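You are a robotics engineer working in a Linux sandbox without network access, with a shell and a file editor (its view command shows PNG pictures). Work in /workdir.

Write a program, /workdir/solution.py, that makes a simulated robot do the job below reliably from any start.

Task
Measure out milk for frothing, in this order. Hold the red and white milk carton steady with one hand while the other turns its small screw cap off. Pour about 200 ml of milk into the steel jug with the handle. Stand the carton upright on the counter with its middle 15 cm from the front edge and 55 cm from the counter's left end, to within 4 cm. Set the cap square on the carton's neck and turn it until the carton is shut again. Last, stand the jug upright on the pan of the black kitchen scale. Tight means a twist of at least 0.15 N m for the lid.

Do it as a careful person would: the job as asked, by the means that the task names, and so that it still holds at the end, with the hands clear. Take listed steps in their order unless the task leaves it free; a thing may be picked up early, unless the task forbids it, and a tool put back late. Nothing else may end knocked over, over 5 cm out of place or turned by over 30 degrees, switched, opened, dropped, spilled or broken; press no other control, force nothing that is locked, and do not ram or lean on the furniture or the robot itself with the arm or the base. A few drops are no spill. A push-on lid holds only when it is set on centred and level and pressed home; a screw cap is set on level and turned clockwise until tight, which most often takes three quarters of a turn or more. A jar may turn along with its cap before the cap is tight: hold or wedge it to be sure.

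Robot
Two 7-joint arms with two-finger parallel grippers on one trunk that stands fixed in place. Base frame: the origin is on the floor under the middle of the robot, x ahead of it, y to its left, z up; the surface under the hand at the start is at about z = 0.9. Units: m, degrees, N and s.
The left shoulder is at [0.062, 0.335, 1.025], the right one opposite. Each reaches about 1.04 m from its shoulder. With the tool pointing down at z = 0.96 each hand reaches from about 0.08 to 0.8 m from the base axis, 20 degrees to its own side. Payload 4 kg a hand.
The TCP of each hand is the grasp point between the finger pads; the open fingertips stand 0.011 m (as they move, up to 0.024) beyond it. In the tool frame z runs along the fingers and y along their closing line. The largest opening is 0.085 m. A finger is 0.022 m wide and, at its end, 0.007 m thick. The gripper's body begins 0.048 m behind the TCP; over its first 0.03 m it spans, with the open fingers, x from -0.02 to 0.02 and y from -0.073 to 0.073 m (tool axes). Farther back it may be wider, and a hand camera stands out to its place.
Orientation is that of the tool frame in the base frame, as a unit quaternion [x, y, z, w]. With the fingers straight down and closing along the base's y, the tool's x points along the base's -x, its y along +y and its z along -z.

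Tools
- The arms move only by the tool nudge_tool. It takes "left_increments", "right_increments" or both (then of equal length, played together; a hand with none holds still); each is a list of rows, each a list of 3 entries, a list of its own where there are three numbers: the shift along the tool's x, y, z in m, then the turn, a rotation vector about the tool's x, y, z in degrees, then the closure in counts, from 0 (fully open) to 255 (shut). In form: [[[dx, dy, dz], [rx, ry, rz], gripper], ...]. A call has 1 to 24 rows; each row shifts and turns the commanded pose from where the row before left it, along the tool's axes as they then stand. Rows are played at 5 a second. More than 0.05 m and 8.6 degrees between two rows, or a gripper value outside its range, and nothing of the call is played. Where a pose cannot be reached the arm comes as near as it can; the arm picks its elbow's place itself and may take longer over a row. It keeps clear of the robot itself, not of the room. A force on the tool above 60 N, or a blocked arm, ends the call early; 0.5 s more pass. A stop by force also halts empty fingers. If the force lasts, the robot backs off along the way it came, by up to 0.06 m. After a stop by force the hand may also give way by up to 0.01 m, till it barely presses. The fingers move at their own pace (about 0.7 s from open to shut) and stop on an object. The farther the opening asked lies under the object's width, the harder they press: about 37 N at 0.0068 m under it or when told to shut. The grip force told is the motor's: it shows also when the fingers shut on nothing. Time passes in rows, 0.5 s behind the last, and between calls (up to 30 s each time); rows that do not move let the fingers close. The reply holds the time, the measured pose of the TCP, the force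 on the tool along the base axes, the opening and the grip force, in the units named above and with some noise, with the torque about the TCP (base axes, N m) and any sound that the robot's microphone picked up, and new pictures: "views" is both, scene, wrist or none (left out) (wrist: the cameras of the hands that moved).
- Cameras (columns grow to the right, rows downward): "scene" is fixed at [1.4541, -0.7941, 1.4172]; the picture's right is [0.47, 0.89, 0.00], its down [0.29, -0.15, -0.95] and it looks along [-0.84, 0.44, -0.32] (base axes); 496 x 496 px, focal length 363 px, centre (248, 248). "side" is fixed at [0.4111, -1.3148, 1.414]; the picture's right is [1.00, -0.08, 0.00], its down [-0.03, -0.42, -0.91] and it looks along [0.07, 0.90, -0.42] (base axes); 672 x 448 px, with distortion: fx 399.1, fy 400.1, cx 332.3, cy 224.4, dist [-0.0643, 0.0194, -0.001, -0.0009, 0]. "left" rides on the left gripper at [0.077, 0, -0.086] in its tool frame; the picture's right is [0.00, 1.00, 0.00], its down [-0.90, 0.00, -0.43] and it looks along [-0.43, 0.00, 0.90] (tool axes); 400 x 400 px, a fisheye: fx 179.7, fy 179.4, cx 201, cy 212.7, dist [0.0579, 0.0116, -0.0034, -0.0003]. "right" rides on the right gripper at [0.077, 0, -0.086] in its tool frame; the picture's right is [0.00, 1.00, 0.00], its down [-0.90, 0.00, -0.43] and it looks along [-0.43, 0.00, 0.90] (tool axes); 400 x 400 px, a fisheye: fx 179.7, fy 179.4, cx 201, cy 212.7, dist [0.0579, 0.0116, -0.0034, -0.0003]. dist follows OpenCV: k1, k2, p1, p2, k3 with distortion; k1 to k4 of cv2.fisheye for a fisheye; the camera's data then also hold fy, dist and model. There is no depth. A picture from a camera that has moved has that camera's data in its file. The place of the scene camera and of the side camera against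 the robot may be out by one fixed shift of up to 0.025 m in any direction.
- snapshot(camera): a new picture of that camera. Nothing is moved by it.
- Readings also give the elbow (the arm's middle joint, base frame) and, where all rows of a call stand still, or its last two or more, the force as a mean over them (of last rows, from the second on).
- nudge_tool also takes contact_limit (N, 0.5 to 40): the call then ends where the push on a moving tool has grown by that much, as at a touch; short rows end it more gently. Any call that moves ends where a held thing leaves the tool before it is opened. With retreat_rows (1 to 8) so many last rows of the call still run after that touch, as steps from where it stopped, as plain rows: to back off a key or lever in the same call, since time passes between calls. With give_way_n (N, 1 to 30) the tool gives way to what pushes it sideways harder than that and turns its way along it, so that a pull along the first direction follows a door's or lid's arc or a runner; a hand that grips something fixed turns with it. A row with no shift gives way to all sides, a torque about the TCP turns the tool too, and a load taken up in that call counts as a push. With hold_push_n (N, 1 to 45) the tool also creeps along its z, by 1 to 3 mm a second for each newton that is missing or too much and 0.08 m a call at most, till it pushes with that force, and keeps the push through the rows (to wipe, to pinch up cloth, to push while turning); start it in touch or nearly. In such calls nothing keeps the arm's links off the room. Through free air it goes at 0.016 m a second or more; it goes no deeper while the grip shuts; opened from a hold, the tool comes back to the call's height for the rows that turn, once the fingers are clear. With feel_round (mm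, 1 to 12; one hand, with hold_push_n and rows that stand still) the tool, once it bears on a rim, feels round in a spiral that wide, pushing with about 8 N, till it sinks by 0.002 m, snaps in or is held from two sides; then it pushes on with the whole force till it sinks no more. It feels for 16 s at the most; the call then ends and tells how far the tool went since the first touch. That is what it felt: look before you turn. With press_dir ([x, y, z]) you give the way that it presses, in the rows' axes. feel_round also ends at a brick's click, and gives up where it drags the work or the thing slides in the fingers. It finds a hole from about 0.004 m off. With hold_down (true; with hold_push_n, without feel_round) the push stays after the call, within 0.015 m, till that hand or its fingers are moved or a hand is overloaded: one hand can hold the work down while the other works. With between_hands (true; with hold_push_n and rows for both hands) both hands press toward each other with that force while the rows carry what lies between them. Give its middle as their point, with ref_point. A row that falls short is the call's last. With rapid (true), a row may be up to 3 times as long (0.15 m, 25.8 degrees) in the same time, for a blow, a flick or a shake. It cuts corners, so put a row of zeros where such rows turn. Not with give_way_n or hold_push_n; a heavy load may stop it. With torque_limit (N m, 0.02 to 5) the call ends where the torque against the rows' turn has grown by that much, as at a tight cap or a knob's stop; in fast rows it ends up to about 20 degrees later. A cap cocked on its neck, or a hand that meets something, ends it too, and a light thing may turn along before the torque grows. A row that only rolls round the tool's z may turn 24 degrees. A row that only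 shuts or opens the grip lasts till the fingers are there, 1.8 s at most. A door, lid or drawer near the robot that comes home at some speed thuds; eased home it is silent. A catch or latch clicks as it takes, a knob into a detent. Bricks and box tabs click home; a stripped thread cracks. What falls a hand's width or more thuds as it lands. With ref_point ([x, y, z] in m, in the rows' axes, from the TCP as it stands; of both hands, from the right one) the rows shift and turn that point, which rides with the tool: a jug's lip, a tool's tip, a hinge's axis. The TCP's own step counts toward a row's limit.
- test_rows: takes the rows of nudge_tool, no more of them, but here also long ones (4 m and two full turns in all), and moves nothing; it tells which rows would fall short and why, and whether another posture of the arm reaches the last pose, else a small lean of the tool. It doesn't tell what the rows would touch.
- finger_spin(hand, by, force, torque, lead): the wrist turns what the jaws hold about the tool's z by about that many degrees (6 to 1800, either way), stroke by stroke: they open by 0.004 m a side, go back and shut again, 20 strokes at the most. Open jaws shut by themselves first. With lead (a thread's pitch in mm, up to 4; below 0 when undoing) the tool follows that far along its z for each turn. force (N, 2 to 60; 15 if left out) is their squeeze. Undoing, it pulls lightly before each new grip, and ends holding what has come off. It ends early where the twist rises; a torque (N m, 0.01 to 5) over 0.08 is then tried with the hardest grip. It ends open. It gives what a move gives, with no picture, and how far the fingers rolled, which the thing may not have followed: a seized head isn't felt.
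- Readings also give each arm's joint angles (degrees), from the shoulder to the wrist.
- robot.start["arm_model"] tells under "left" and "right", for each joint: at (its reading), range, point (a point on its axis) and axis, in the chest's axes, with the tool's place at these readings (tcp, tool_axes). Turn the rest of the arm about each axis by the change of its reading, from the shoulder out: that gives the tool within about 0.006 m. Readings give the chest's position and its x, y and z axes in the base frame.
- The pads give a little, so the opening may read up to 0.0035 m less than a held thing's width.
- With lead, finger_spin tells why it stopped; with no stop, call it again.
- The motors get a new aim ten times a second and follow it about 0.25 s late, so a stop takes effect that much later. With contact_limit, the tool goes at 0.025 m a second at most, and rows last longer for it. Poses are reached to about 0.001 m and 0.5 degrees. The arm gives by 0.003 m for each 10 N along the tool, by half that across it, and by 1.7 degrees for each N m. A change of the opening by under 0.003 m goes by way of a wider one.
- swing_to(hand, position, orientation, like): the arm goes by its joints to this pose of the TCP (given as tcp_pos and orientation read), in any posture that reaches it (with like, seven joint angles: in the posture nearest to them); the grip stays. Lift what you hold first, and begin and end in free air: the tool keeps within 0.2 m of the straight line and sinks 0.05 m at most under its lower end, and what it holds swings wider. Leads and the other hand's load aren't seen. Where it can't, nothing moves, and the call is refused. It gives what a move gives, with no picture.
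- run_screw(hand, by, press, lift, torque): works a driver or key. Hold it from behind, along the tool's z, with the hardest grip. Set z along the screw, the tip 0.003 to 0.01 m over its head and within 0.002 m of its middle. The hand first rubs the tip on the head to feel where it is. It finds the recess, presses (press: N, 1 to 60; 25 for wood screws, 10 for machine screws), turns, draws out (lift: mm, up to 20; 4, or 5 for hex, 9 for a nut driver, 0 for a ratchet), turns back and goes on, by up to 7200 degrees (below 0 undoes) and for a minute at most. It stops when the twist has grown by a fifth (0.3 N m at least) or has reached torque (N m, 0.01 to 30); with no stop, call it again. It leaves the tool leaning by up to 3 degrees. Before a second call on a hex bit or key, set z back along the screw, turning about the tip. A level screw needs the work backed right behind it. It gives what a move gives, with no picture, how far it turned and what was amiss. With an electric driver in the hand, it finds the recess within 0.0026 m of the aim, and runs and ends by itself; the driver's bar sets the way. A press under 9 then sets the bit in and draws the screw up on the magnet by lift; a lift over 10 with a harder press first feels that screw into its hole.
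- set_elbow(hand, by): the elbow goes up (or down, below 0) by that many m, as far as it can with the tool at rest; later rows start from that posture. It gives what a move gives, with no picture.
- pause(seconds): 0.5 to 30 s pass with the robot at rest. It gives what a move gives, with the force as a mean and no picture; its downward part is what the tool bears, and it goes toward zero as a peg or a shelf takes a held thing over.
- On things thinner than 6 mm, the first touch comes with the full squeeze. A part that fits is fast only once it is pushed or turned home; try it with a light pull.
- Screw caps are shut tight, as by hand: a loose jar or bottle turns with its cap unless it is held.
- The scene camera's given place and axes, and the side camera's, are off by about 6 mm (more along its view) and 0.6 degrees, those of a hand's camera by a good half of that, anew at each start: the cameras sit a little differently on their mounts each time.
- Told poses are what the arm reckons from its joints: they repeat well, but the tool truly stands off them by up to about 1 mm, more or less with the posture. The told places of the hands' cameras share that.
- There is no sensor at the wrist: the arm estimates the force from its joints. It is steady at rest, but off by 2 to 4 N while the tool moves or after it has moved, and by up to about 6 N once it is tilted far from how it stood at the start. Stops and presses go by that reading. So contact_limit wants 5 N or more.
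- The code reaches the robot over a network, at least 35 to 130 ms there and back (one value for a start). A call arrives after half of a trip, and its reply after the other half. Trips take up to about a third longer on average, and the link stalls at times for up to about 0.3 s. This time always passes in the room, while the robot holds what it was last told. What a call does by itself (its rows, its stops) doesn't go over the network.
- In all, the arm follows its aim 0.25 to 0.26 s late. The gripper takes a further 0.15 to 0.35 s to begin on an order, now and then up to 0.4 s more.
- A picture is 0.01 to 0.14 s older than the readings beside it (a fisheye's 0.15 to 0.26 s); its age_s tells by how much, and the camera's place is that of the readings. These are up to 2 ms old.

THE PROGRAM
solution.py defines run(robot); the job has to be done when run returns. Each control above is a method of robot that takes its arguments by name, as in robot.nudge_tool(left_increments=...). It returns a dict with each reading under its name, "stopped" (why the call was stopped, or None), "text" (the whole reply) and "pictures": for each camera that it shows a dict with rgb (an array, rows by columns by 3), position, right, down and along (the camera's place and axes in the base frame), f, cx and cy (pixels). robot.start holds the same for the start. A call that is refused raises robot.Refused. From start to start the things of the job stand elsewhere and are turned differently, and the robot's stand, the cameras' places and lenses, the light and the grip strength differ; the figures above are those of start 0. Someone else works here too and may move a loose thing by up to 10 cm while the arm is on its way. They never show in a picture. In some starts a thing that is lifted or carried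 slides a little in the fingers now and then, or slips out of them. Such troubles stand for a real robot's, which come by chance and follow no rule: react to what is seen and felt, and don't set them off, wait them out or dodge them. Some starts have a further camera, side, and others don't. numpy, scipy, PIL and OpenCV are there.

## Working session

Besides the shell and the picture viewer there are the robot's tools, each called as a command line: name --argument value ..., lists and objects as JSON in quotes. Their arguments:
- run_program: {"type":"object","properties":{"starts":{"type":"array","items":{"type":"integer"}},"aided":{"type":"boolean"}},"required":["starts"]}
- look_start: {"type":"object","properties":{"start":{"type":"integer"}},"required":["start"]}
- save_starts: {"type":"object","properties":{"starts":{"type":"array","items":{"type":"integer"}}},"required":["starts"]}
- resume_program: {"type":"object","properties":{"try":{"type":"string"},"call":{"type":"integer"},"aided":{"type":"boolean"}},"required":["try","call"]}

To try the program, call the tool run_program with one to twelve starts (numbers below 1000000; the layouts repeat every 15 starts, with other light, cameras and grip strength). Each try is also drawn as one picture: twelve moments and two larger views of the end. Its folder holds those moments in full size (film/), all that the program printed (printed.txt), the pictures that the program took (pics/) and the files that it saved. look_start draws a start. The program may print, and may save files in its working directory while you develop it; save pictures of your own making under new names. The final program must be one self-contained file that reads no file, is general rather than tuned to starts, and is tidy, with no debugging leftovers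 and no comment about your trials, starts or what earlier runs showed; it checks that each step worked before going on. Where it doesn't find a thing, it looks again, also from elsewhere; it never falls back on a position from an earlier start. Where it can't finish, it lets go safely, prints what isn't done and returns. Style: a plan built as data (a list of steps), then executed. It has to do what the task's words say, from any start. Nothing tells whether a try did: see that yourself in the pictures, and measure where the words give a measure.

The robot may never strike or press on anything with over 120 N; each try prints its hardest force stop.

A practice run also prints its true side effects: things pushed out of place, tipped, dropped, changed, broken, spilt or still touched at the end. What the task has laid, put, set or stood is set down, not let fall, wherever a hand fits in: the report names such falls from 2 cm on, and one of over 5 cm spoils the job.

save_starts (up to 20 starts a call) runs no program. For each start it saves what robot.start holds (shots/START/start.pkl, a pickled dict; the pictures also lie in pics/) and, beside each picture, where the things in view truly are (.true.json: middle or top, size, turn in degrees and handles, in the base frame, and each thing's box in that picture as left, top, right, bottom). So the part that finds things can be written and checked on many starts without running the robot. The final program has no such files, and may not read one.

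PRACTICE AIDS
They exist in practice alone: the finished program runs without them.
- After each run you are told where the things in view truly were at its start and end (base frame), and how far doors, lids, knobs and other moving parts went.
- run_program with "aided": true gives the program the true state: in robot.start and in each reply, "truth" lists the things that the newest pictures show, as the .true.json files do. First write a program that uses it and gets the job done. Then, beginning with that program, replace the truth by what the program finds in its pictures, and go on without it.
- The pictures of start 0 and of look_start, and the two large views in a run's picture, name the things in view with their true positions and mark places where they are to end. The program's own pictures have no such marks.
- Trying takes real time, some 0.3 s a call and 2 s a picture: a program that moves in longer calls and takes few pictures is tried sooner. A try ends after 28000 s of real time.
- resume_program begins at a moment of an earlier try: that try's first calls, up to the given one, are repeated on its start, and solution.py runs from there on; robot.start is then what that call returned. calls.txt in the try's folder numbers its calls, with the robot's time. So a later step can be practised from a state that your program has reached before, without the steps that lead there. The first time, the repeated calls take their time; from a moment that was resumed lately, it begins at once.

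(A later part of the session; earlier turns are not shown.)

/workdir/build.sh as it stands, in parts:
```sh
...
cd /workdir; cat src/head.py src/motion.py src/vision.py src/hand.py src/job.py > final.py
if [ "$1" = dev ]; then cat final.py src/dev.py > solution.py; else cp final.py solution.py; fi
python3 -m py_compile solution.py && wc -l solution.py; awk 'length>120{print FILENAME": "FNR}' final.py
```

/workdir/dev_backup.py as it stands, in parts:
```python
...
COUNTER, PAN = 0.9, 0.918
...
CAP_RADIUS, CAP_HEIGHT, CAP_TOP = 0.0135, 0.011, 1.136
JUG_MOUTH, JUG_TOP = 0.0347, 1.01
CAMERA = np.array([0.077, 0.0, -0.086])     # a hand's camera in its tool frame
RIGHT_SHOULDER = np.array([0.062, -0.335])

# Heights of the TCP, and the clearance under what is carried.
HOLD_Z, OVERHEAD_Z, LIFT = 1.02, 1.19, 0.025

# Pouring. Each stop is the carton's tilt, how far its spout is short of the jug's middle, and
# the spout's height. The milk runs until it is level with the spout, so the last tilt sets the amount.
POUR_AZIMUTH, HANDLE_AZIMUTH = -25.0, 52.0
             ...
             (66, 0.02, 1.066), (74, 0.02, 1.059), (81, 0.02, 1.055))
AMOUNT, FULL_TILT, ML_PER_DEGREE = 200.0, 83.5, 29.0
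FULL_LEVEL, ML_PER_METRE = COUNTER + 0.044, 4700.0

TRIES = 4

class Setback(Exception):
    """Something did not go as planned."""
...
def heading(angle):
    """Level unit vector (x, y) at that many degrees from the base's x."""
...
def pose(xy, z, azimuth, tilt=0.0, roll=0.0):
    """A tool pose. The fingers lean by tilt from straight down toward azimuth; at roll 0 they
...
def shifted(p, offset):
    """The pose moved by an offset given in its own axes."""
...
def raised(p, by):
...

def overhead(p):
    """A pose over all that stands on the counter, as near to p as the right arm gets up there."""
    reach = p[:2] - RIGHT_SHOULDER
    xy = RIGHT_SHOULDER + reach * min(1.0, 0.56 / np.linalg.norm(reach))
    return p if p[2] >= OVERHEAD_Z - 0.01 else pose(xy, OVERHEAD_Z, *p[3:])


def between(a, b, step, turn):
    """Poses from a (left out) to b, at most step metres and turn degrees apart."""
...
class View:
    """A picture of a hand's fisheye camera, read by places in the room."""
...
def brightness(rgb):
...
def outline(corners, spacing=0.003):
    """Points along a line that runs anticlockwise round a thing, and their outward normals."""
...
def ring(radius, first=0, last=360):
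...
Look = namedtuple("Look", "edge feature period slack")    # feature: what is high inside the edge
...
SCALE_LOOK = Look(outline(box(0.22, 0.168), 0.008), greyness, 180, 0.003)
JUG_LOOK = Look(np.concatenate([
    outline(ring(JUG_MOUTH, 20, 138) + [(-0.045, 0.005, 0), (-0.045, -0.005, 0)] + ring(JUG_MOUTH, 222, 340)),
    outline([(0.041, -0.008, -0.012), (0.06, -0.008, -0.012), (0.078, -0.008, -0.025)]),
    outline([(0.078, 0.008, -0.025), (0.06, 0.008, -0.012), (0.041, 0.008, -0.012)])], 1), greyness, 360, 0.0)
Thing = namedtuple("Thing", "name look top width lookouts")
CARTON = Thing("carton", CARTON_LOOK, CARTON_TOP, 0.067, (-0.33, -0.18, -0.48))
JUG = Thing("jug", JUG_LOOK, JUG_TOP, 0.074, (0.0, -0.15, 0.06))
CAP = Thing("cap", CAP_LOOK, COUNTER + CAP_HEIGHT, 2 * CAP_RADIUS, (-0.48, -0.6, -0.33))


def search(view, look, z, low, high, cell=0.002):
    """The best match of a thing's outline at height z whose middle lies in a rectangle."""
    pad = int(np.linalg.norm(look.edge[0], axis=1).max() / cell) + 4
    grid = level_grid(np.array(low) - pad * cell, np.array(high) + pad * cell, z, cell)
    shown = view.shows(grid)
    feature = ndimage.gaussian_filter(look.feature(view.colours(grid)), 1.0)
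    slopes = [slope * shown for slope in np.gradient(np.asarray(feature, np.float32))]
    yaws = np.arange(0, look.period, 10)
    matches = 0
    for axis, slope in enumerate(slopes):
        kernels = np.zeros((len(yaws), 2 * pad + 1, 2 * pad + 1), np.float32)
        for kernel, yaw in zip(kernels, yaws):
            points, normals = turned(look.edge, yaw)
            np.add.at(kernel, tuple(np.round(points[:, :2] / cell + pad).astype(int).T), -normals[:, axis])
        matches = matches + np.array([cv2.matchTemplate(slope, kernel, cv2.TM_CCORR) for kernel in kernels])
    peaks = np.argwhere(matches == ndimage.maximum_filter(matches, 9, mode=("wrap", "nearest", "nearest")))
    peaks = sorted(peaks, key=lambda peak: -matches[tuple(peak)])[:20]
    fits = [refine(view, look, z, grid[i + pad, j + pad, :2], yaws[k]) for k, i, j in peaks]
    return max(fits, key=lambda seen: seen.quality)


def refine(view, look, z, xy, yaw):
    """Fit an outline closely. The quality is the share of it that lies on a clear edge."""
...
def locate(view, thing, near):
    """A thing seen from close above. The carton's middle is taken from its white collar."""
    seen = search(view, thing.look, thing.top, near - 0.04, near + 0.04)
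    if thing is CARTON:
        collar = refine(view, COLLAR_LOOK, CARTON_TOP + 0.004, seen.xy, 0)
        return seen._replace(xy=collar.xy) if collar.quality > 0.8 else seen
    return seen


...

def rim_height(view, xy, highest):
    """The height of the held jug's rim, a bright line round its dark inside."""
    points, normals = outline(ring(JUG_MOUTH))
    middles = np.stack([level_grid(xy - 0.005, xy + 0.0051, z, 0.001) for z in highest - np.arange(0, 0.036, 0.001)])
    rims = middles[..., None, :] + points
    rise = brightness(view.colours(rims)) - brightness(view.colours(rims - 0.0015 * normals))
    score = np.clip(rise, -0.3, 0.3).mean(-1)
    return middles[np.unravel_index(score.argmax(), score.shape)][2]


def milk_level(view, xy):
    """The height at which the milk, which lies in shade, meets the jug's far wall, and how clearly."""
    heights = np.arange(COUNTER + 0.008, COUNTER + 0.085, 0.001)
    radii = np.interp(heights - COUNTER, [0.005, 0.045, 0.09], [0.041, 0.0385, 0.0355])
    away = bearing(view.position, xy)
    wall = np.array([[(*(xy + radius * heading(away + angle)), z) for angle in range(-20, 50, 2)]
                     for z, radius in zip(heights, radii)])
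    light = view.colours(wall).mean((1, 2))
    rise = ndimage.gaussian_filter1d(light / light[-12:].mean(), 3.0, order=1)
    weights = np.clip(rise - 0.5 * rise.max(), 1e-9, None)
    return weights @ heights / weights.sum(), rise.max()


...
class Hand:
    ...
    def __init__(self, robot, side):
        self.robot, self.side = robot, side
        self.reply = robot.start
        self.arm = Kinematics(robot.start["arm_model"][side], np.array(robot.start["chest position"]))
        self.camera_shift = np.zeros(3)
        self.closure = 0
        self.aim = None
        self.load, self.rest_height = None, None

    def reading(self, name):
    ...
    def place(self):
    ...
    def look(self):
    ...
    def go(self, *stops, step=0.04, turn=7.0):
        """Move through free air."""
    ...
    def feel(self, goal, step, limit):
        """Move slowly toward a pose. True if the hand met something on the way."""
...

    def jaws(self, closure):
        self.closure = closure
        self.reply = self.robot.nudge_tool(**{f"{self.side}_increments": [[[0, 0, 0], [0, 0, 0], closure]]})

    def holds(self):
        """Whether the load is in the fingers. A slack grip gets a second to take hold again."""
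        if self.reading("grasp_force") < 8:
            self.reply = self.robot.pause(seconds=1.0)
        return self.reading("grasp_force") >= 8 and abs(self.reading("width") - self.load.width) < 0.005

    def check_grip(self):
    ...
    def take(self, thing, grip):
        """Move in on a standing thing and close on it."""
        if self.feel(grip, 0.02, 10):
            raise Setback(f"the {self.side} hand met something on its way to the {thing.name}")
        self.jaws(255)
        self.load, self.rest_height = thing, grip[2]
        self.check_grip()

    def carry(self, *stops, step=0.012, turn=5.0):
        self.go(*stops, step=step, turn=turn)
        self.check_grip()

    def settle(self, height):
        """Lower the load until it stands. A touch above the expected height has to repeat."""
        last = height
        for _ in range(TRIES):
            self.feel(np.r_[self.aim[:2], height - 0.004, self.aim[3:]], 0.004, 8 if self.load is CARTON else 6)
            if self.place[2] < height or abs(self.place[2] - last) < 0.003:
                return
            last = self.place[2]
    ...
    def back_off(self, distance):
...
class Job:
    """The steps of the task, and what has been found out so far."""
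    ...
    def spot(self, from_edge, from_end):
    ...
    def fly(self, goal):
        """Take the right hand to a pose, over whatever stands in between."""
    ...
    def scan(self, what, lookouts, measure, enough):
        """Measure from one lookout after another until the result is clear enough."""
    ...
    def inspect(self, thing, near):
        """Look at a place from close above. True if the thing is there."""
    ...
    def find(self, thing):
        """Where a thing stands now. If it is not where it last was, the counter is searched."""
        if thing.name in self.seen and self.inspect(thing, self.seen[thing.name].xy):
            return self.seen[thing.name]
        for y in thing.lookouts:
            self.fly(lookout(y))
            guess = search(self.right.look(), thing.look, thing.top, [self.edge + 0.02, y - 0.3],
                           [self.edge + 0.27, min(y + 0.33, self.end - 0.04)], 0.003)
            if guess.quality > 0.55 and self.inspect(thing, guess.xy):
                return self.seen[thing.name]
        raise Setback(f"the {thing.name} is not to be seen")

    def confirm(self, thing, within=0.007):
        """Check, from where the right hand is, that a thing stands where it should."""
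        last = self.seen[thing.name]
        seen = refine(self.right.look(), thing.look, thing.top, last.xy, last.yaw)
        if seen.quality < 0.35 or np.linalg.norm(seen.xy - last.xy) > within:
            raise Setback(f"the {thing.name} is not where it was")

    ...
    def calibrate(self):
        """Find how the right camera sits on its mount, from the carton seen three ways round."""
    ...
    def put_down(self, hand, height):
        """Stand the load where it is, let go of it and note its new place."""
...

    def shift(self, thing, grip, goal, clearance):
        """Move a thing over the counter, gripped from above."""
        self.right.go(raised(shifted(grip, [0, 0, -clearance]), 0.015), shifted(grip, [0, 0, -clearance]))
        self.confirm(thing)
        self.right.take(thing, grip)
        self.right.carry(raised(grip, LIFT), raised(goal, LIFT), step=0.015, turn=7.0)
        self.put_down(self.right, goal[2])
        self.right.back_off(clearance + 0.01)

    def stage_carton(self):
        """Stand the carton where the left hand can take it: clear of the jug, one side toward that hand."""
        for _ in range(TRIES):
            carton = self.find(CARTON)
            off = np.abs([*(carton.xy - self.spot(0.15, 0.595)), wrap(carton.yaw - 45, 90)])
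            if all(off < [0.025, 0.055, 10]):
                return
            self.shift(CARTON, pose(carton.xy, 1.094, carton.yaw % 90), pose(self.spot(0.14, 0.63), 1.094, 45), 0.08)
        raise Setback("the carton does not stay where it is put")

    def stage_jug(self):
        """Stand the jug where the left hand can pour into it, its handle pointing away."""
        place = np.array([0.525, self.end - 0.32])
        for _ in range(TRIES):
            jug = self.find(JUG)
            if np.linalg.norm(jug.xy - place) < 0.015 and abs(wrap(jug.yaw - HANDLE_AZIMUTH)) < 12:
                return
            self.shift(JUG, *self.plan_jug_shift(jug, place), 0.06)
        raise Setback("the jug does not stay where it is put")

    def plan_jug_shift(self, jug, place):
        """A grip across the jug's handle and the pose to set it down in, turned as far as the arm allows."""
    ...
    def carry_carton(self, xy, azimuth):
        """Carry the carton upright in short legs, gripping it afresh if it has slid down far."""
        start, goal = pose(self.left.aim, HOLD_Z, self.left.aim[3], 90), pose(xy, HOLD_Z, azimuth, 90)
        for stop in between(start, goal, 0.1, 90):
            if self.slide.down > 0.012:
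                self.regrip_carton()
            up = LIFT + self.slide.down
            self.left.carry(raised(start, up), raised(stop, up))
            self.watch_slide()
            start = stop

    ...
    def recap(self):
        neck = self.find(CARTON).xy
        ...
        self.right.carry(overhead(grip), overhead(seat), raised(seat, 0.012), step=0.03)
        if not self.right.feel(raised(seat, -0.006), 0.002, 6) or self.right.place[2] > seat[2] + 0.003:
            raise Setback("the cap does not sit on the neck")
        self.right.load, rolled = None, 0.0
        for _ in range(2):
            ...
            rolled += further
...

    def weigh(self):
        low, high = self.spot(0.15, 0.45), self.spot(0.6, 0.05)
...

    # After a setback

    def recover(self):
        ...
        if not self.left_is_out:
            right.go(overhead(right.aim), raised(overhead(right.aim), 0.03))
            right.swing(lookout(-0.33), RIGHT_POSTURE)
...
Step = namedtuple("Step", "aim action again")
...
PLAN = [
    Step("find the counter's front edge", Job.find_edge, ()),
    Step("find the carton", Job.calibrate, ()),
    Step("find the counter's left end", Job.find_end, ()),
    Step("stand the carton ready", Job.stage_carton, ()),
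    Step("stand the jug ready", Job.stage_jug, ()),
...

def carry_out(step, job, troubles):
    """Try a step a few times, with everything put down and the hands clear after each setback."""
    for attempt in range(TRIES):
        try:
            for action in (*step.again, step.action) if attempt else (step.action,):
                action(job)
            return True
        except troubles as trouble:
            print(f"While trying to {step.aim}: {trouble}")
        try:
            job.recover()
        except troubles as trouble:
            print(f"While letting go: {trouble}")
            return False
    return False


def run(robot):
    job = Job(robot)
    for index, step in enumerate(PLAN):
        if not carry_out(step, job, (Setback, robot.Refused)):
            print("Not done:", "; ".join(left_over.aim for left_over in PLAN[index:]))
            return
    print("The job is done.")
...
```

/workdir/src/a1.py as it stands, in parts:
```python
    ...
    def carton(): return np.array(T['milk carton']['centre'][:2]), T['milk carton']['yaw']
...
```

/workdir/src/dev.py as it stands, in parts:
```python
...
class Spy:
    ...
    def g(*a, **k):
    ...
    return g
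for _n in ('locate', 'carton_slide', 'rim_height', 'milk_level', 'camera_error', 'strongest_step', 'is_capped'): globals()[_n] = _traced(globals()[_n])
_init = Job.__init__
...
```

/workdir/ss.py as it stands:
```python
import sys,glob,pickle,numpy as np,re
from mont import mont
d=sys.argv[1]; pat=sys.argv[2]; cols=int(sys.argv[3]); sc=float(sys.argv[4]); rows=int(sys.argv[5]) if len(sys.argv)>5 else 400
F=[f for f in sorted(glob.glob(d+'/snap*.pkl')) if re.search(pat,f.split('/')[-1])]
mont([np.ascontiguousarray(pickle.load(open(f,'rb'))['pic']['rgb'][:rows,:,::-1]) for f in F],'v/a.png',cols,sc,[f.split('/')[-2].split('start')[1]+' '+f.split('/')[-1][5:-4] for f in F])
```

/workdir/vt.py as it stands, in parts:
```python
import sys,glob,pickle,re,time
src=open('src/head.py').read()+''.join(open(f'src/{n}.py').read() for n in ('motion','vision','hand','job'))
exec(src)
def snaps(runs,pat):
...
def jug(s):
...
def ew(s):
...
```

```bash
cd /workdir && for d in runs/01[34]_*; do echo $d; grep -E "stage_(carton|jug)\.(feel|carry|settle)|stage_(carton|jug).inspect" $d/printed.txt | awk '{ if ($1=="snap") printf "   %s %s %s\n",$3,$4,$5; else printf "   %s %s %s %s %s\n",$2,$5,$7,$8,$10 }' | grep -vE "w0.08" | tr '\n' ';' | sed 's/   //g; s/stage_//g; s/P\[[^,]*,[^,]*,/z/g; s/F\[[^,]*,[^,]*,/Fz/g' | cut -c1-900; echo; done; sed -n 1,22p runs/012_start7/printed.txt | cut -c1-200
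```

```text
runs/013_start1
carton.inspect C[0.521,-0.415,1.016]-138/0 J[0.509,0.088,0.955]109/0;carton.carry z1.1188] Fz-8.8] w0.0663 ;carton.feel z1.0942] Fz-6.6] w0.0663 stopped;carton.inspect C[0.495,-0.38,1.016]-135/0 J[0.509,0.088,0.955]109/0;jug.inspect C[0.495,-0.38,1.016]-135/0 J[0.509,0.088,0.955]109/0;jug.carry z1.016] Fz-1.8] w0.0753 ;jug.feel z0.9897] Fz-0.7] w0.0753 stopped;jug.inspect C[0.495,-0.38,1.016]-135/0 J[0.535,-0.056,0.955]53/0;

runs/013_start10
carton.inspect C[0.489,-0.304,1.016]18/0 J[0.43,0.056,0.955]-103/0;carton.carry z1.1189] Fz-8.5] w0.0663 ;carton.feel z1.0941] Fz-7.7] w0.0663 stopped;carton.inspect C[0.496,-0.38,1.016]45/0 J[0.43,0.056,0.955]-103/0;jug.inspect C[0.496,-0.38,1.016]45/0 J[0.43,0.056,0.955]-103/0;jug.carry z1.0155] Fz1.2] w0.0705 ;jug.carry z1.0155] Fz1.5] w0.0705 ;jug.feel z1.0155] Fz-0.2] w0.0705 stopped;jug.settle z1.0187] Fz-3.4] w0.0705 ;jug.feel z1.0157] Fz-1.1] w0.0705 stopped;jug.inspect C[0.496,-0.38,1.016]45/0 J[0.535,-0.062,0.955]41/0;

runs/013_start11
carton.inspect C[0.522,-0.202,1.016]86/0 J[0.423,-0.002,0.955]122/0;carton.carry z1.1188] Fz-9.3] w0.0663 ;carton.feel z1.0942] Fz-7.5] w0.0663 stopped;carton.inspect C[0.496,-0.328,1.016]45/0 J[0.423,-0.002,0.955]122/0;jug.inspect C[0.496,-0.328,1.016]45/0 J[0.423,-0.002,0.955]122/0;jug.carry z1.0144] Fz-2.0] w0.0748 ;jug.feel z0.9909] Fz-0.9] w0.0748 stopped;jug.inspect C[0.496,-0.328,1.016]45/0 J[0.537,-0.002,0.955]52/0;

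runs/013_start14
carton.inspect C[0.545,-0.42,1.016]-49/0 J[0.522,0.028,0.955]146/0;carton.carry z1.1181] Fz-7.8] w0.0663 ;carton.feel z1.0944] Fz-7.7] w0.0663 stopped;carton.inspect C[0.544,-0.378,1.016]-45/0 J[0.522,0.028,0.955]146/0;jug.inspect C[0.544,-0.378,1.016]-45/0 J[0.522,0.028,0.955]146/0;jug.carry z1.0148] Fz-1.6] w0.0753 ;jug.feel z0.9905] Fz-0.2] w0.0753 stopped;jug.inspect C[0.544,-0.378,1.016]-45/0 J[0.535,-0.056,0.955]52/0;

runs/013_start6
carton.inspect C[0.573,-0.297,1.016]-89/0 J[0.51,0.04,0.955]-167/0;carton.carry z1.1197] Fz-8.7] w0.0663 ;carton.feel z1.0945] Fz-6.0] w0.0663 stopped;carton.inspect C[0.543,-0.383,1.016]-45/0 J[0.51,0.04,0.955]-167/0;jug.inspect C[0.543,-0.383,1.016]-45/0 J[0.51,0.04,0.955]-167/0;jug.carry z1.0154] Fz-1.3] w0.0716 ;jug.feel z1.0153] Fz-0.8] w0.0716 stopped;jug.settle z1.0187] Fz-4.1] w0.0716 ;jug.feel z1.0154] Fz0.1] w0.0716 stopped;jug.inspect C[0.543,-0.383,1.016]-45/0 J[0.539,-0.052,0.955]55/0;

runs/013_start7
carton.inspect C[0.55,-0.317,1.016]-150/0 J[0.545,0.033,0.955]-47/0;carton.carry z1.1189] Fz-8.4] w0.0664 ;carton.feel z1.0934] Fz-6.7] w0.0664 stopped;carton.inspect C[0.543,-0.33,1.016]-135/0 J[0.545,0.033,0.955]-47/0;jug.inspect C[0.543,-0.33,1.016]-135/0 J[0.545,0.033,0.955]-47/0;jug.inspect C[0.543,-0.33,1.016]-135/0 J[0.545,0.033,0.955]-47/0;jug.carry z1.0153] Fz-1.4] w0.0751 ;jug.feel z0.9906] Fz-0.4] w0.0751 stopped;jug.inspect C[0.543,-0.33,1.016]-135/0 J[0.536,-0.007,0.955]53/0;

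runs/014_start1
carton.inspect C[0.521,-0.415,1.016]-138/0 J[0.509,0.088,0.955]109/0;carton.carry z1.1197] Fz-7.9] w0.0663 ;carton.feel z1.097] Fz-7.1] w0.0663 stopped;carton.inspect C[0.494,-0.38,1.016]-135/0 J[0.509,0.088,0.955]109/0;jug.inspect C[0.494,-0.38,1.016]-135/0 J[0.509,0.088,0.955]109/0;jug.carry z1.0149] Fz-1.6] w0.0753 ;jug.feel z0.9899] Fz-0.1] w0.0753 stopped;jug.inspect C[0.494,-0.38,1.016]-135/0 J[0.537,-0.055,0.955]53/0;carton.inspect C[0.492,-0.298,1.016]-125/0 J[0.537,-0.055,0.955]53/0;carton.inspect C[0.492,-0.298,1.016]-125/0 J[0.537,-0.055,0.955]53/0;jug.inspect C[0.492,-0.298,1.016]-125/0 J[0.537,-0.055,0.955]53/0;carton.inspect C[0.484,-0.252,1.016]-120/0 J[0.537,-0.055,0.955]53/0;carton.carry z1.1184] Fz-8.9] w0.0663 ;carton.feel z1.098] Fz-7.8] w0.0663 stopped;carton.settle z1.1015] Fz-8.5] w0.0663 ;carton.feel z1.0982] Fz-7.1] w0.0663 stopped;carton.inspect C[0.494,-0.378,1

runs/014_start10
carton.inspect C[0.489,-0.304,1.016]18/0 J[0.43,0.056,0.955]-103/0;carton.carry z1.1191] Fz-8.7] w0.0663 ;carton.feel z1.0941] Fz-7.5] w0.0663 stopped;carton.inspect C[0.494,-0.379,1.016]45/0 J[0.43,0.056,0.955]-103/0;jug.inspect C[0.494,-0.379,1.016]45/0 J[0.43,0.056,0.955]-103/0;

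runs/014_start11
carton.inspect C[0.522,-0.202,1.016]86/0 J[0.423,-0.002,0.955]122/0;carton.carry z1.1182] Fz-9.6] w0.0663 ;carton.feel z1.0946] Fz-7.6] w0.0663 stopped;carton.inspect C[0.495,-0.327,1.016]45/0 J[0.423,-0.002,0.955]122/0;jug.inspect C[0.495,-0.327,1.016]45/0 J[0.423,-0.002,0.955]122/0;jug.carry z1.0141] Fz-1.2] w0.0751 ;jug.feel z0.9909] Fz-0.7] w0.0751 stopped;jug.inspect C[0.495,-0.327,1.016]45/0 J[0.536,-0.004,0.955]52/0;carton.inspect C[0.507,-0.25,1.016]45/0 J[0.536,-0.004,0.955]52/0;carton.inspect C[0.507,-0.254,1.016]44/0 J[0.536,-0.004,0.955]52/0;carton.inspect C[0.506,-0.255,1.016]44/0 J[0.536,-0.004,0.955]52/0;

runs/014_start14
carton.inspect C[0.545,-0.42,1.016]-49/0 J[0.522,0.028,0.955]146/0;carton.carry z1.1185] Fz-8.3] w0.0663 ;carton.feel z1.097] Fz-7.0] w0.0663 stopped;carton.inspect C[0.543,-0.378,1.016]-45/0 J[0.522,0.028,0.955]146/0;jug.inspect C[0.543,-0.378,1.016]-45/0 J[0.522,0.028,0.955]146/0;jug.carry z1.0156] Fz-0.8] w0.0753 ;jug.feel z0.9897] Fz-0.3] w0.0753 stopped;jug.inspect C[0.543,-0.378,1.016]-45/0 J[0.535,-0.057,0.955]51/0;carton.inspect C[0.556,-0.302,1.016]-45/0 J[0.535,-0.057,0.955]51/0;

runs/014_start6
carton.inspect C[0.573,-0.297,1.016]-89/0 J[0.51,0.04,0.955]-167/0;carton.carry z1.119] Fz-9.6] w0.0663 ;carton.feel z1.0989] Fz-6.9] w0.0663 stopped;carton.settle z1.1023] Fz-9.2] w0.0663 ;carton.feel z1.0988] Fz-7.4] w0.0663 stopped;carton.inspect C[0.543,-0.383,1.016]-45/0 J[0.51,0.04,0.955]-167/0;jug.inspect C[0.543,-0.383,1.016]-45/0 J[0.51,0.04,0.955]-167/0;jug.carry z1.0148] Fz3.3] w0.0707 ;jug.feel z1.0148] Fz0.4] w0.0707 stopped;jug.settle z1.0185] Fz-2.7] w0.0707 ;jug.feel z1.0151] Fz0.1] w0.0707 stopped;jug.inspect C[0.543,-0.383,1.016]-45/0 J[0.536,-0.054,0.955]61/0;carton.inspect C[0.507,-0.246,1.016]-35/0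 J[0.536,-0.054,0.955]61/0;carton.carry z1.1227] Fz2.4] w0.0673 ;carton.feel z1.1227] Fz-4.6] w0.0673 stopped;carton.settle z1.1259] Fz-8.8] w0.0673 ;carton.feel z1.1226] Fz-6.1] w0.0673 stopped;carton.inspect C[0.54,-0.367,1.016]-44/0 J[0.536,-0.054,0.955]61/0;carton.inspe

runs/014_start7
carton.inspect C[0.55,-0.317,1.016]-150/0 J[0.545,0.033,0.955]-47/0;carton.carry z1.1189] Fz-7.3] w0.0664 ;carton.feel z1.0939] Fz-6.4] w0.0664 stopped;carton.inspect C[0.544,-0.33,1.016]-135/0 J[0.545,0.033,0.955]-47/0;jug.inspect C[0.544,-0.33,1.016]-135/0 J[0.545,0.033,0.955]-47/0;jug.inspect C[0.544,-0.33,1.016]-135/0 J[0.545,0.033,0.955]-47/0;jug.carry z1.0163] Fz2.5] w0.0712 ;jug.feel z1.0166] Fz0.6] w0.0712 stopped;jug.settle z1.0198] Fz-2.4] w0.0712 ;jug.feel z1.0165] Fz0.8] w0.0712 stopped;jug.inspect C[0.544,-0.33,1.016]-135/0 J[0.54,-0.005,0.955]48/0;carton.inspect C[0.551,-0.25,1.016]-135/0 J[0.54,-0.005,0.955]48/0;

  . 7.6 swing l (9s) P[0.1997, 0.1195, 1.2199] J[49, -7, -6, 81, 0, 106, 0] F[1.9, -2.4, 0.9] w0.0852 g0.1 head pan, tilt: [-7.5, 51.4]
  . 16.1 swing r (11s) P[0.3974, -0.3297, 1.2673] J[1, -4, 1, 72, 0, 98, 0] F[-0.4, -0.4, -0.2] w0.0852 g0.1 head pan, tilt: [-7.5, 51.4]
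  . snap 1 surveyA (2s) {'milk carton': ([0.55, -0.317, 1.016], -150.0, 0), 'steel milk jug': ([0.545, 0.033, 0.955], -47.0, 0), 'lid': ([0.55, -0.317, 1.131], -150.0, 0)}
  . 18.5 nudge r (3s) P[0.4258, -0.0169, 1.2622] J[28, 12, -24, 58, 14, 91, -24] F[0.6, -1.4, 0.5] w0.0852 g0.0 head pan, tilt: [-7.5, 51.4]
  . snap 2 surveyB (1s) {'milk carton': ([0.55, -0.317, 1.016], -150.0, 0), 'steel milk jug': ([0.545, 0.033, 0.955], -47.0, 0), 'lid': ([0.55, -0.317, 1.131], -150.0, 0)}
  . 21.2 nudge r (3s) P[0.4734, -0.3173, 1.1827] J[-2, 15, -6, 64, 2, 101, -3] F[1.1, -0.7, 1.8] w0.0852 g0.0 head pan, tilt: [-7.5, 51.4]
  . snap 3 top0 (2s) {'milk carton': ([0.55, -0.317, 1.016], -150.0, 0), 'steel milk jug': ([0.545, 0.033, 0.955], -47.0, 0), 'lid': ([0.55, -0.317, 1.131], -150.0, 0)}
  . 24.3 nudge r (4s) P[0.5369, -0.2406, 1.1849] J[14, 26, 7, 47, -3, 107, -88] F[0.3, -0.9, 0.2] w0.0852 g0.1 head pan, tilt: [-7.5, 51.4]
  . snap 4 top-80 (1s) {'milk carton': ([0.55, -0.317, 1.016], -150.0, 0), 'steel milk jug': ([0.545, 0.033, 0.955], -47.0, 0), 'lid': ([0.55, -0.317, 1.131], -150.0, 0)}
  . 29.7 nudge r (7s) P[0.5372, -0.3927, 1.1831] J[-19, 27, -23, 48, 10, 107, 81] F[1.2, 0.0, 1.4] w0.0852 g0.1 head pan, tilt: [-7.5, 51.4]
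  . snap 5 top80 (2s) {'milk carton': ([0.55, -0.317, 1.016], -150.0, 0), 'steel milk jug': ([0.545, 0.033, 0.955], -47.0, 0), 'lid': ([0.55, -0.317, 1.131], -150.0, 0)}
  . 32.0 nudge r (3s) P[0.5501, -0.3171, 1.1694] J[-5, 27, -14, 50, 6, 104, 24] F[-0.1, -0.7, 2.2] w0.0852 g0.0 head pan, tilt: [-7.5, 51.4]
  . snap 6 c_above (2s) {'milk carton': ([0.55, -0.317, 1.016], -150.0, 0), 'steel milk jug': ([0.545, 0.033, 0.955], -47.0, 0), 'lid': ([0.55, -0.317, 1.131], -150.0, 0)}
  . 35.5 nudge r (5s) P[0.5499, -0.3167, 1.0981] J[-6, 25, -14, 65, 6, 90, 24] F[0.3, 0.5, 1.0] w0.0852 g0.0 head pan, tilt: [-7.5, 51.4]
  . 37.5 nudge r (4s) P[0.5499, -0.317, 1.0985] J[-7, 25, -14, 65, 6, 90, 24] F[0.8, 0.5, 1.2] w0.0664 g32.7 head pan, tilt: [-7.5, 51.4]
touch False 0.0664
  . 38.3 nudge r (2s) P[0.5506, -0.3175, 1.1077] J[-6, 26, -14, 63, 6, 92, 24] F[-0.3, 1.3, -6.4] w0.0664 g32.1 head pan, tilt: [-7.5, 51.4]
  . 39.5 nudge r (3s) P[0.5393, -0.3292, 1.1061] J[-10, 24, -17, 66, 7, 91, 40] F[1.9, 0.1, -8.3] w0.0664 g32.2 head pan, tilt: [-7.5, 51.4]
  . snap 7 c_carried (2s) {'milk carton': ([0.539, -0.329, 1.024], -136.0, 0), 'steel milk jug': ([0.545, 0.033, 0.955], -47.0, 0), 'lid': ([0.539, -0.329, 1.139], -136.0, 0)}
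  . 41.1 nudge r (4s) P[0.5404, -0.3305, 1.0985] J[-10, 24, -17, 67, 7, 90, 40] F[1.3, -0.4, -7.0] w0.0664 g32.4 head pan, tilt: [-7.5, 51.4] | stopped in row 3 (right hand): the force on the tool cha
  . 42.3 nudge r (3s) P[0.5405, -0.3306, 1.0987] J[-10, 24, -17, 67, 7, 90, 40] F[0.6, -1.0, -0.4] w0.0852 g0.0 head pan, tilt: [-7.5, 51.4]
  . 43.5 nudge r (2s) P[0.5397, -0.3292, 1.1904] J[-8, 26, -16, 47, 7, 108, 41] F[1.5, -1.5, 1.4] w0.0852 g0.1 head pan, tilt: [-7.5, 51.4]
```

```bash
cd /workdir && cat > t18.py <<'EOF'
from vt import *
near=outline(ring(JUG_MOUTH, 85, 138) + [(-0.045, 0.005, 0), (-0.045, -0.005, 0)] + ring(JUG_MOUTH, 222, 275))
L3=Look(near, lambda rgb: 0.5*brightness(rgb),360,0.0)
L4=Look(near, brightness,360,0.0)
for s in snaps('runs/01[24]*','weigh.confirm|scaleA'):
    if 'steel milk jug' not in s['T']: continue
    xy,yaw,top=jug(s)
    if top<1.02: continue
    v=View(s['pic'], s['R']@s.get('cal',np.zeros(3)))
    out=[]
    for L in (L3,L4):
        for d in ([0,0],[0.004,-0.003],[-0.006,0.003],[0.03,0],[0,0.035],[-0.04,0]):
            r=refine(v,L,1.028,xy+d,HANDLE_AZIMUTH); out.append(f'{r.quality:.2f}/{np.linalg.norm(r.xy-xy)*1000:.0f}')
        out.append('|')
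    print(s['name'],' '.join(out))
for s in snaps('runs/01[24]*','weigh|scale'):
    t=s['T']['kitchen scale pan']; c=np.array(t['top'][:2])-0.018*heading(t['yaw']+90)
    v=View(s['pic'], s['R']@s.get('cal',np.zeros(3))); out=[]
    for d in ([0,0],[0.004,-0.003],[-0.006,0.003],[0.03,0],[0,0.035],[-0.04,0],[0,-0.03]):
        r=refine(v,SCALE_LOOK,PAN,c+d,t['yaw']+90); out.append(f'{r.quality:.2f}/{np.linalg.norm(r.xy-c)*1000:.0f}')
    print(s['name'],' '.join(out))
EOF
python3 t18.py
```

```text
014/14 056_weigh.confirm 0.69/1 0.69/1 0.64/1 0.02/44 0.02/18 0.05/25 | 0.74/1 0.74/1 0.79/3 0.24/30 0.10/11 0.26/43 |
014/6 055_weigh.confirm 0.88/2 0.88/2 0.38/6 0.00/22 0.10/34 0.07/36 | 0.90/2 0.90/2 0.48/3 0.31/34 0.21/26 0.17/46 |
014/7 052_weigh.confirm 0.64/5 0.62/5 0.64/5 0.12/31 0.14/8 0.07/29 | 0.64/7 0.67/1 0.67/2 0.26/35 0.10/33 0.14/49 |
014/7 054_weigh.confirm 0.64/2 0.64/2 0.71/1 0.00/44 0.05/17 0.07/8 | 0.71/1 0.76/1 0.74/1 0.29/40 0.19/41 0.17/14 |
014/7 056_weigh.confirm 0.69/5 0.69/5 0.67/3 0.31/56 0.07/30 0.02/40 | 0.81/4 0.79/4 0.81/4 0.05/41 0.17/27 0.05/27 |
012/10 033_scale 0.65/4 0.65/4 0.65/4 0.40/34 0.21/29 0.29/47 0.21/27
012/12 030_scale 0.67/2 0.66/2 0.67/2 0.42/17 0.20/34 0.32/49 0.22/46
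012/14 030_scale 0.67/1 0.67/1 0.67/1 0.40/30 0.20/35 0.33/40 0.23/25
012/15 033_scale 0.67/1 0.67/1 0.67/1 0.39/20 0.21/28 0.28/51 0.20/26
012/17 030_scale 0.66/3 0.66/3 0.66/3 0.41/11 0.21/25 0.30/52 0.20/29
012/24 030_scale 0.62/5 0.63/5 0.63/5 0.37/34 0.19/35 0.29/38 0.21/30
012/8 030_scale 0.67/6 0.67/6 0.67/6 0.44/17 0.21/29 0.33/43 0.22/27
014/1 076_weigh 0.70/3 0.70/3 0.70/3 0.45/36 0.24/35 0.35/40 0.29/9
014/14 055_weigh 0.61/2 0.61/2 0.60/2 0.38/30 0.21/31 0.28/40 0.18/30
014/6 054_weigh 0.70/3 0.70/3 0.70/3 0.46/36 0.23/35 0.34/46 0.71/3
014/7 051_weigh 0.59/5 0.59/5 0.59/5 0.36/30 0.24/28 0.27/49 0.18/31
```

```bash
cd /workdir && cp -r src src_bak_014 && python3 - <<'EOF'
import re
def sub(path, old, new, count=1):
    s=open(path).read(); assert s.count(old)>=1, (path, old); assert count!=1 or s.count(old)==1, (path, old)
    open(path,'w').write(s.replace(old,new))
H,M,V,A,J=[f'src/{n}.py' for n in ('head','motion','vision','hand','job')]
sub(H,'''JUG_MOUTH, JUG_TOP = 0.0347, 1.01
''','''JUG_MOUTH, JUG_TOP, JUG_TAPER = 0.0347, 1.01, 0.17
''')
sub(H,'''# Heights of the TCP, and the clearance under what is carried.
HOLD_Z, OVERHEAD_Z, LIFT = 1.02, 1.19, 0.025
''','''# Heights of the TCP, and the clearance under what is carried.
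HOLD_Z, OVERHEAD_Z = 1.02, 1.19
CARTON_LIFT, JUG_LIFT = 0.025, 0.015
''')
sub(H,'200.0, 83.5, 29.0','200.0, 82.9, 29.0')
sub(H,'COUNTER + 0.044','COUNTER + 0.042')
sub(H,'TRIES = 4','TRIES = 6')
sub(M,'''def overhead(p):
    """A pose over all that stands on the counter, as near to p as the right arm gets up there."""
    reach = p[:2] - RIGHT_SHOULDER
    xy = RIGHT_SHOULDER + reach * min(1.0, 0.56 / np.linalg.norm(reach))
    return p if p[2] >= OVERHEAD_Z - 0.01 else pose(xy, OVERHEAD_Z, *p[3:])
''','''def overhead(p, z=OVERHEAD_Z, radius=0.55):
    """A pose over all that stands on the counter, as near to p as the right arm gets up there."""
    reach = p[:2] - RIGHT_SHOULDER
    xy = RIGHT_SHOULDER + reach * min(1.0, radius / np.linalg.norm(reach))
    return p if p[2] >= z - 0.01 else pose(xy, z, *p[3:])


def jug_grip(xy, floor):
    """The right hand's pose round the jug, from behind its spout, where it stands at a height."""
    azimuth = HANDLE_AZIMUTH - 12
    return pose(xy - 0.006 * heading(azimuth), floor + JUG_TOP - COUNTER - 0.022, azimuth, 58)
''')
sub(V,'''JUG_LOOK = Look(np.concatenate([
    outline(ring(JUG_MOUTH, 20, 138) + [(-0.045, 0.005, 0), (-0.045, -0.005, 0)] + ring(JUG_MOUTH, 222, 340)),
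''','''SPOUT = [(-0.045, 0.005, 0), (-0.045, -0.005, 0)]
NEAR_RIM_LOOK = Look(outline(ring(JUG_MOUTH, 85, 138) + SPOUT + ring(JUG_MOUTH, 222, 275)), brightness, 360, 0.0)
JUG_LOOK = Look(np.concatenate([
    outline(ring(JUG_MOUTH, 20, 138) + SPOUT + ring(JUG_MOUTH, 222, 340)),
''')
sub(V,'''JUG_TOP, 0.074, (0.0, -0.15, 0.06))
''','''JUG_TOP, 0.073, (0.0, -0.15, 0.06))
JUG_ON_PAN = JUG._replace(look=NEAR_RIM_LOOK, top=JUG_TOP + PAN - COUNTER)
''')
sub(V,'''(-0.48, -0.6, -0.33))
''','''(-0.48, -0.6, -0.33))
SCALE = Thing("scale", SCALE_LOOK, PAN, None, (0.0, 0.06, -0.06))
''')
sub(V,'''"""The best match of a thing's outline at height z whose middle lies in a rectangle."""''','''"""Matches of a thing's outline at height z with their middles in a rectangle, the best first."""''')
sub(V,'''    return max(fits, key=lambda seen: seen.quality)
''','''    fits.sort(key=lambda seen: -seen.quality)
    return [seen for i, seen in enumerate(fits) if all(np.linalg.norm(seen.xy - b.xy) > 0.04 for b in fits[:i])]
''')
sub(V,'near - 0.04, near + 0.04)','near - 0.05, near + 0.05)[0]')
s=open(V).read(); a=s.index('def rim_height'); b=s.index('def milk_level'); open(V,'w').write(s[:a]+s[b:])
sub(A,'''        self.load, self.rest_height = None, None
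''','''        self.load, self.rest_height, self.grip_width, self.idle_force = None, None, None, None
''')
sub(A,'abs(self.reading("width") - self.load.width) < 0.005','abs(self.reading("width") - self.load.width) < 0.006')
sub(A,'''        self.load, self.rest_height = thing, grip[2]
        self.check_grip()
''','''        self.load, self.rest_height = thing, grip[2]
        self.check_grip()
        self.grip_width, self.idle_force = self.reading("width"), self.reading("ft_force")[2]

    def sag(self):
        """How far the jug, which narrows upward, has slid down in the fingers."""
        return max(self.grip_width - self.reading("width"), 0.0) / JUG_TAPER

    def has_slipped(self):
        """Whether the load has slid down far. Of the carton, the counter then takes the weight."""
        if self.load is JUG:
            return self.sag() > 0.012
        return self.reading("ft_force")[2] > self.idle_force - 3.5
''')
sub(A,'''    def jaws(self, closure):''','''    def feel_round(self):
        """Press the load lightly on a rim and circle until it sinks in."""
        still = [[[0, 0, 0], [0, 0, 0], self.closure]] * 2
        self.reply = self.robot.nudge_tool(**{f"{self.side}_increments": still}, hold_push_n=8, feel_round=4)
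        self.aim = np.r_[self.place, self.aim[3:]]

    def jaws(self, closure):''')
sub(J,'''            guess = search(self.right.look(), thing.look, thing.top, [self.edge + 0.02, y - 0.3],
                           [self.edge + 0.27, min(y + 0.33, self.end - 0.04)], 0.003)
            if guess.quality > 0.55 and self.inspect(thing, guess.xy):
''','''            guesses = search(self.right.look(), thing.look, thing.top, [self.edge + 0.02, y - 0.3],
                             [self.edge + 0.29, min(y + 0.33, self.end - 0.04)], 0.003)
            if any(self.inspect(thing, guess.xy) for guess in guesses[:3] if guess.quality > 0.5):
''')
sub(J,'def confirm(self, thing, within=0.007):','def confirm(self, thing, within=0.007, enough=0.35):')
sub(J,'if seen.quality < 0.35 or','if seen.quality < enough or')
sub(J,'''    def shift(self, thing, grip, goal, clearance):
        """Move a thing over the counter, gripped from above."""''','''    def shift(self, thing, grip, goal, clearance, lift):
        """Move a thing over the counter, gripped from above. If it slips it is put down on the way."""''')
sub(J,'''        self.right.carry(raised(grip, LIFT), raised(goal, LIFT), step=0.015, turn=7.0)
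''','''        for stop in (grip, *between(grip, goal, 0.06, 60)):
            self.right.carry(raised(stop, lift), step=0.015, turn=7.0)
            if self.right.has_slipped():
                break
''')
sub(J,'''            self.shift(CARTON, pose(carton.xy, 1.094, carton.yaw % 90), pose(self.spot(0.14, 0.63), 1.094, 45), 0.08)
''','''            grip, goal = pose(carton.xy, 1.094, carton.yaw % 90), pose(self.spot(0.14, 0.63), 1.094, 45)
            self.shift(CARTON, grip, goal, 0.08, CARTON_LIFT)
''')
sub(J,'*self.plan_jug_shift(jug, place), 0.06)','*self.plan_jug_shift(jug, place), 0.06, JUG_LIFT)')
sub(J,'up = LIFT + self.slide.down','up = CARTON_LIFT + self.slide.down')
sub(J,'''        if not self.right.feel(raised(seat, -0.006), 0.002, 6) or self.right.place[2] > seat[2] + 0.003:
            raise Setback("the cap does not sit on the neck")
''','''        self.right.feel(raised(seat, -0.003), 0.002, 6)
        if self.right.place[2] > seat[2] + 0.002:
            self.right.feel_round()
        self.right.check_grip()
        if self.right.place[2] > seat[2] + 0.003:
            raise Setback("the cap does not sit on the neck")
''')
s=open(J).read(); a=s.index('    def weigh(self):'); b=s.index('    # After a setback')
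s=s[:a]+'''    def find_pan(self):
        low, high = self.spot(0.15, 0.45), self.spot(0.6, 0.05)
        scale = self.scan("the scale", SCALE.lookouts,
                          lambda view: search(view, SCALE.look, PAN, low, high, 0.004)[0], 0.75)
        self.seen[SCALE.name] = scale
        return scale.xy + 0.018 * heading(scale.yaw)

    def carry_jug(self, stop):
        """One short leg with the full jug, making up for what it has slid."""
        goal = raised(stop, JUG_LIFT + self.right.sag())
        self.right.carry(np.r_[self.right.aim[:2], goal[2:]], goal)

    def bring_jug(self, pan):
        """Take the jug up to the scale's front, then over its display on to the pan."""
        grip, in_front = jug_grip(self.find(JUG).xy, COUNTER), pan - [0.19, 0]
        self.right.go(raised(shifted(grip, [0, 0, -0.08]), 0.06), shifted(grip, [0, 0, -0.07]))
        self.confirm(JUG)
        self.right.take(JUG, grip)
        for stop in (grip, *between(grip, jug_grip(in_front, COUNTER), 0.05, 90), jug_grip(in_front, PAN)):
            self.carry_jug(stop)
            if self.right.has_slipped():
                raise Setback("the jug has slid in the fingers")
        self.confirm(SCALE, within=0.015, enough=0.5)
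        for stop in between(jug_grip(in_front, PAN), jug_grip(pan, PAN), 0.04, 90):
            self.carry_jug(stop)
        self.put_down(self.right, jug_grip(pan, PAN)[2])

    def weigh(self):
        pan = self.find_pan()
        if np.linalg.norm(self.seen[JUG.name].xy - pan) > 0.025:
            self.bring_jug(pan)
            self.right.back_off(0.09)
        else:
            self.fly(shifted(jug_grip(pan, PAN), [0, 0, -0.09]))
        self.seen[JUG.name] = self.seen[JUG.name]._replace(xy=pan)
        self.confirm(JUG_ON_PAN, within=0.02)

'''+s[b:]
a=s.index('def carry_out')
s=s[:a]+'''def carry_out(step, job, troubles):
    """Try a step a few times, with everything put down and the hands clear after each setback."""
    actions = (step.action,)
    for _ in range(TRIES):
        try:
            for action in actions:
                action(job)
            return True
        except troubles as trouble:
            print(f"While trying to {step.aim}: {trouble}")
        actions = (Job.recover, *step.again, step.action)
    return False


def run(robot):
    job, troubles = Job(robot), (Setback, robot.Refused)
    for index, step in enumerate(PLAN):
        if not carry_out(step, job, troubles):
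            carry_out(Step("let go safely", Job.recover, ()), job, troubles)
            print("Not done:", "; ".join(left_over.aim for left_over in PLAN[index:]))
            return
    print("The job is done.")
'''
open(J,'w').write(s)
sub(J,'right.go(overhead(right.aim), raised(overhead(right.aim), 0.03))','right.go(overhead(right.aim, 1.22, 0.47))')
sub('src/dev.py',"'rim_height', ","")
EOF
cat > t19.py <<'EOF'
from vt import *
for s in snaps('runs/014*','capwide|weigh.find|stage_jug.find|calibrate.find'):
    v=View(s['pic'], s['R']@s.get('cal',np.zeros(3))); e,w=ew(s) if 'counter front strip' in s['T'] else (0.4,0.25)
    th=CAP if s['tag']=='capwide' else CARTON if 'cal' in s['tag'] else JUG
    try: xy=jug(s)[0] if th is JUG else np.array(s['T']['lid']['centre'][:2])
    except KeyError: print(s['name'],'not in view'); continue
    y=v.position[1]; t0=time.time()
    G=search(v,th.look,th.top,[e+.02,y-.3],[e+.29,min(y+.33,w-.04)],0.003)
    print(s['name'],' '.join(f'{g.quality:.2f}/{np.linalg.norm(g.xy-xy)*1000:.0f}' for g in G[:4]), f'{time.time()-t0:.1f}s')
EOF
python3 t19.py
```

```text
014/1 002_calibrate.find 1.00/3 0.18/78 0.15/128 0.12/110 0.1s
014/1 011_stage_jug.find 0.84/3 0.67/169 0.51/359 0.42/125 0.1s
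014/1 022_capwide 1.00/2 1.00/256 0.69/274 0.69/292 0.0s
014/1 079_weigh.find 0.68/119 0.66/6 0.49/330 0.46/222 0.1s
014/1 081_weigh.find 0.69/152 0.60/429 0.52/480 0.49/362 0.1s
014/1 083_weigh.find 0.69/106 0.52/3 0.48/84 0.43/229 0.1s
014/1 087_weigh.find 0.69/120 0.61/5 0.47/327 0.45/73 0.1s
014/1 089_weigh.find 0.69/152 0.61/430 0.55/5 0.51/362 0.1s
014/1 091_weigh.find 0.69/105 0.55/3 0.52/84 0.43/225 0.1s
014/1 095_weigh.find 0.72/119 0.65/6 0.45/75 0.45/325 0.1s
014/1 097_weigh.find 0.69/152 0.61/430 0.54/5 0.54/480 0.1s
014/1 099_weigh.find 0.68/106 0.55/3 0.49/84 0.38/224 0.1s
014/10 002_calibrate.find 1.00/6 0.23/179 0.10/207 0.00/149 0.0s
014/10 011_stage_jug.find 0.71/1 0.68/211 0.46/425 0.44/209 0.1s
014/11 002_calibrate.find 0.95/10 0.27/43 0.24/218 0.10/260 0.0s
014/11 011_stage_jug.find 0.87/3 0.66/172 0.42/268 0.42/353 0.1s
014/11 022_capwide 1.00/2 1.00/307 0.64/298 0.55/268 0.0s
014/14 002_calibrate.find 0.91/3 0.24/128 0.23/167 0.21/42 0.1s
014/14 011_stage_jug.find 0.88/3 0.65/128 0.45/202 0.41/146 0.1s
014/14 022_capwide 1.00/3 0.95/275 0.88/162 0.88/129 0.0s
014/6 002_calibrate.find 0.92/7 0.21/41 0.16/185 0.15/270 0.1s
014/6 011_stage_jug.find 1.00/3 0.67/167 0.57/111 0.56/347 0.1s
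014/6 022_capwide 1.00/1 1.00/257 0.88/122 0.64/298 0.0s
014/7 002_calibrate.find 0.92/7 0.18/191 0.15/147 0.01/235 0.1s
014/7 011_stage_jug.find 0.89/294 0.88/2 0.69/128 0.53/360 0.1s
014/7 013_stage_jug.find 0.93/2 0.71/142 0.57/498 0.54/367 0.1s
014/7 024_capwide 1.00/2 0.57/342 0.55/354 0.52/285 0.0s
```

```bash
cd /workdir && grep -A1 -E "stage_jug.(inspect|find)" runs/014_start7/printed.txt | cut -c1-150 | head -14; python3 ss.py 'runs/014_start7' 'stage_jug\.(find|inspect)' 4 1; grep -h -A1 -E "(stage_jug|weigh).inspect" runs/01[34]*/printed.txt | grep locate | awk '{print $NF}' | sort | tr '\n' ' '
```

```text
  snap 11 stage_jug.find C[0.544,-0.33,1.016]-135/0 J[0.545,0.033,0.955]-47/0 L[0.544,-0.33,1.131]-135/0
  57.3 stage_jug.fly r (4s) P[0.5767,-0.2398,1.1078] J[8,18,-2,76,0,71,1] F[0.2,-0.1,1.7] w0.0852 g0.0  
  snap 12 stage_jug.inspect C[0.544,-0.33,1.016]-135/0 J[0.545,0.033,0.955]-47/0 L[0.544,-0.33,1.131]-135/0
    = locate [ 0.5681 -0.303 ] -105.6384 0.9143 0.2062
--
  snap 13 stage_jug.find C[0.544,-0.33,1.016]-135/0 J[0.545,0.033,0.955]-47/0 L[0.544,-0.33,1.131]-135/0
  63.1 stage_jug.fly r (4s) P[0.4926,0.0126,1.1066] J[29,23,-16,69,7,74,-4] F[1.8,0.6,0.2] w0.0852 g0.0  
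  snap 14 stage_jug.inspect C[0.544,-0.33,1.016]-135/0 J[0.545,0.033,0.955]-47/0 L[0.544,-0.33,1.131]-135/0
    = locate [0.532  0.0453] -47.0274 1.0024 0.9072
--
  snap 16 stage_jug.inspect C[0.544,-0.33,1.016]-135/0 J[0.54,-0.005,0.955]48/0 L[0.544,-0.33,1.131]-135/0
    = locate [ 0.5266 -0.0188] 47.9684 0.9999 0.9381
0.1856 0.2062 0.3608 0.3814 0.3918 0.5876 0.5979 0.5979 0.5979 0.6082 0.6082 0.6082 0.6392 0.6392 0.8247 0.8351 0.8454 0.8763 0.8763 0.8866 0.8866 0.8866 0.8969 0.8969 0.9072 0.9072 0.9072 0.9072 0.9072 0.9278 0.9381 0.9381 0.9381 0.9381 0.9381 0.9485 0.9485 0.9485 0.9588 0.9588 0.9588 0.9588 0.9897 
```

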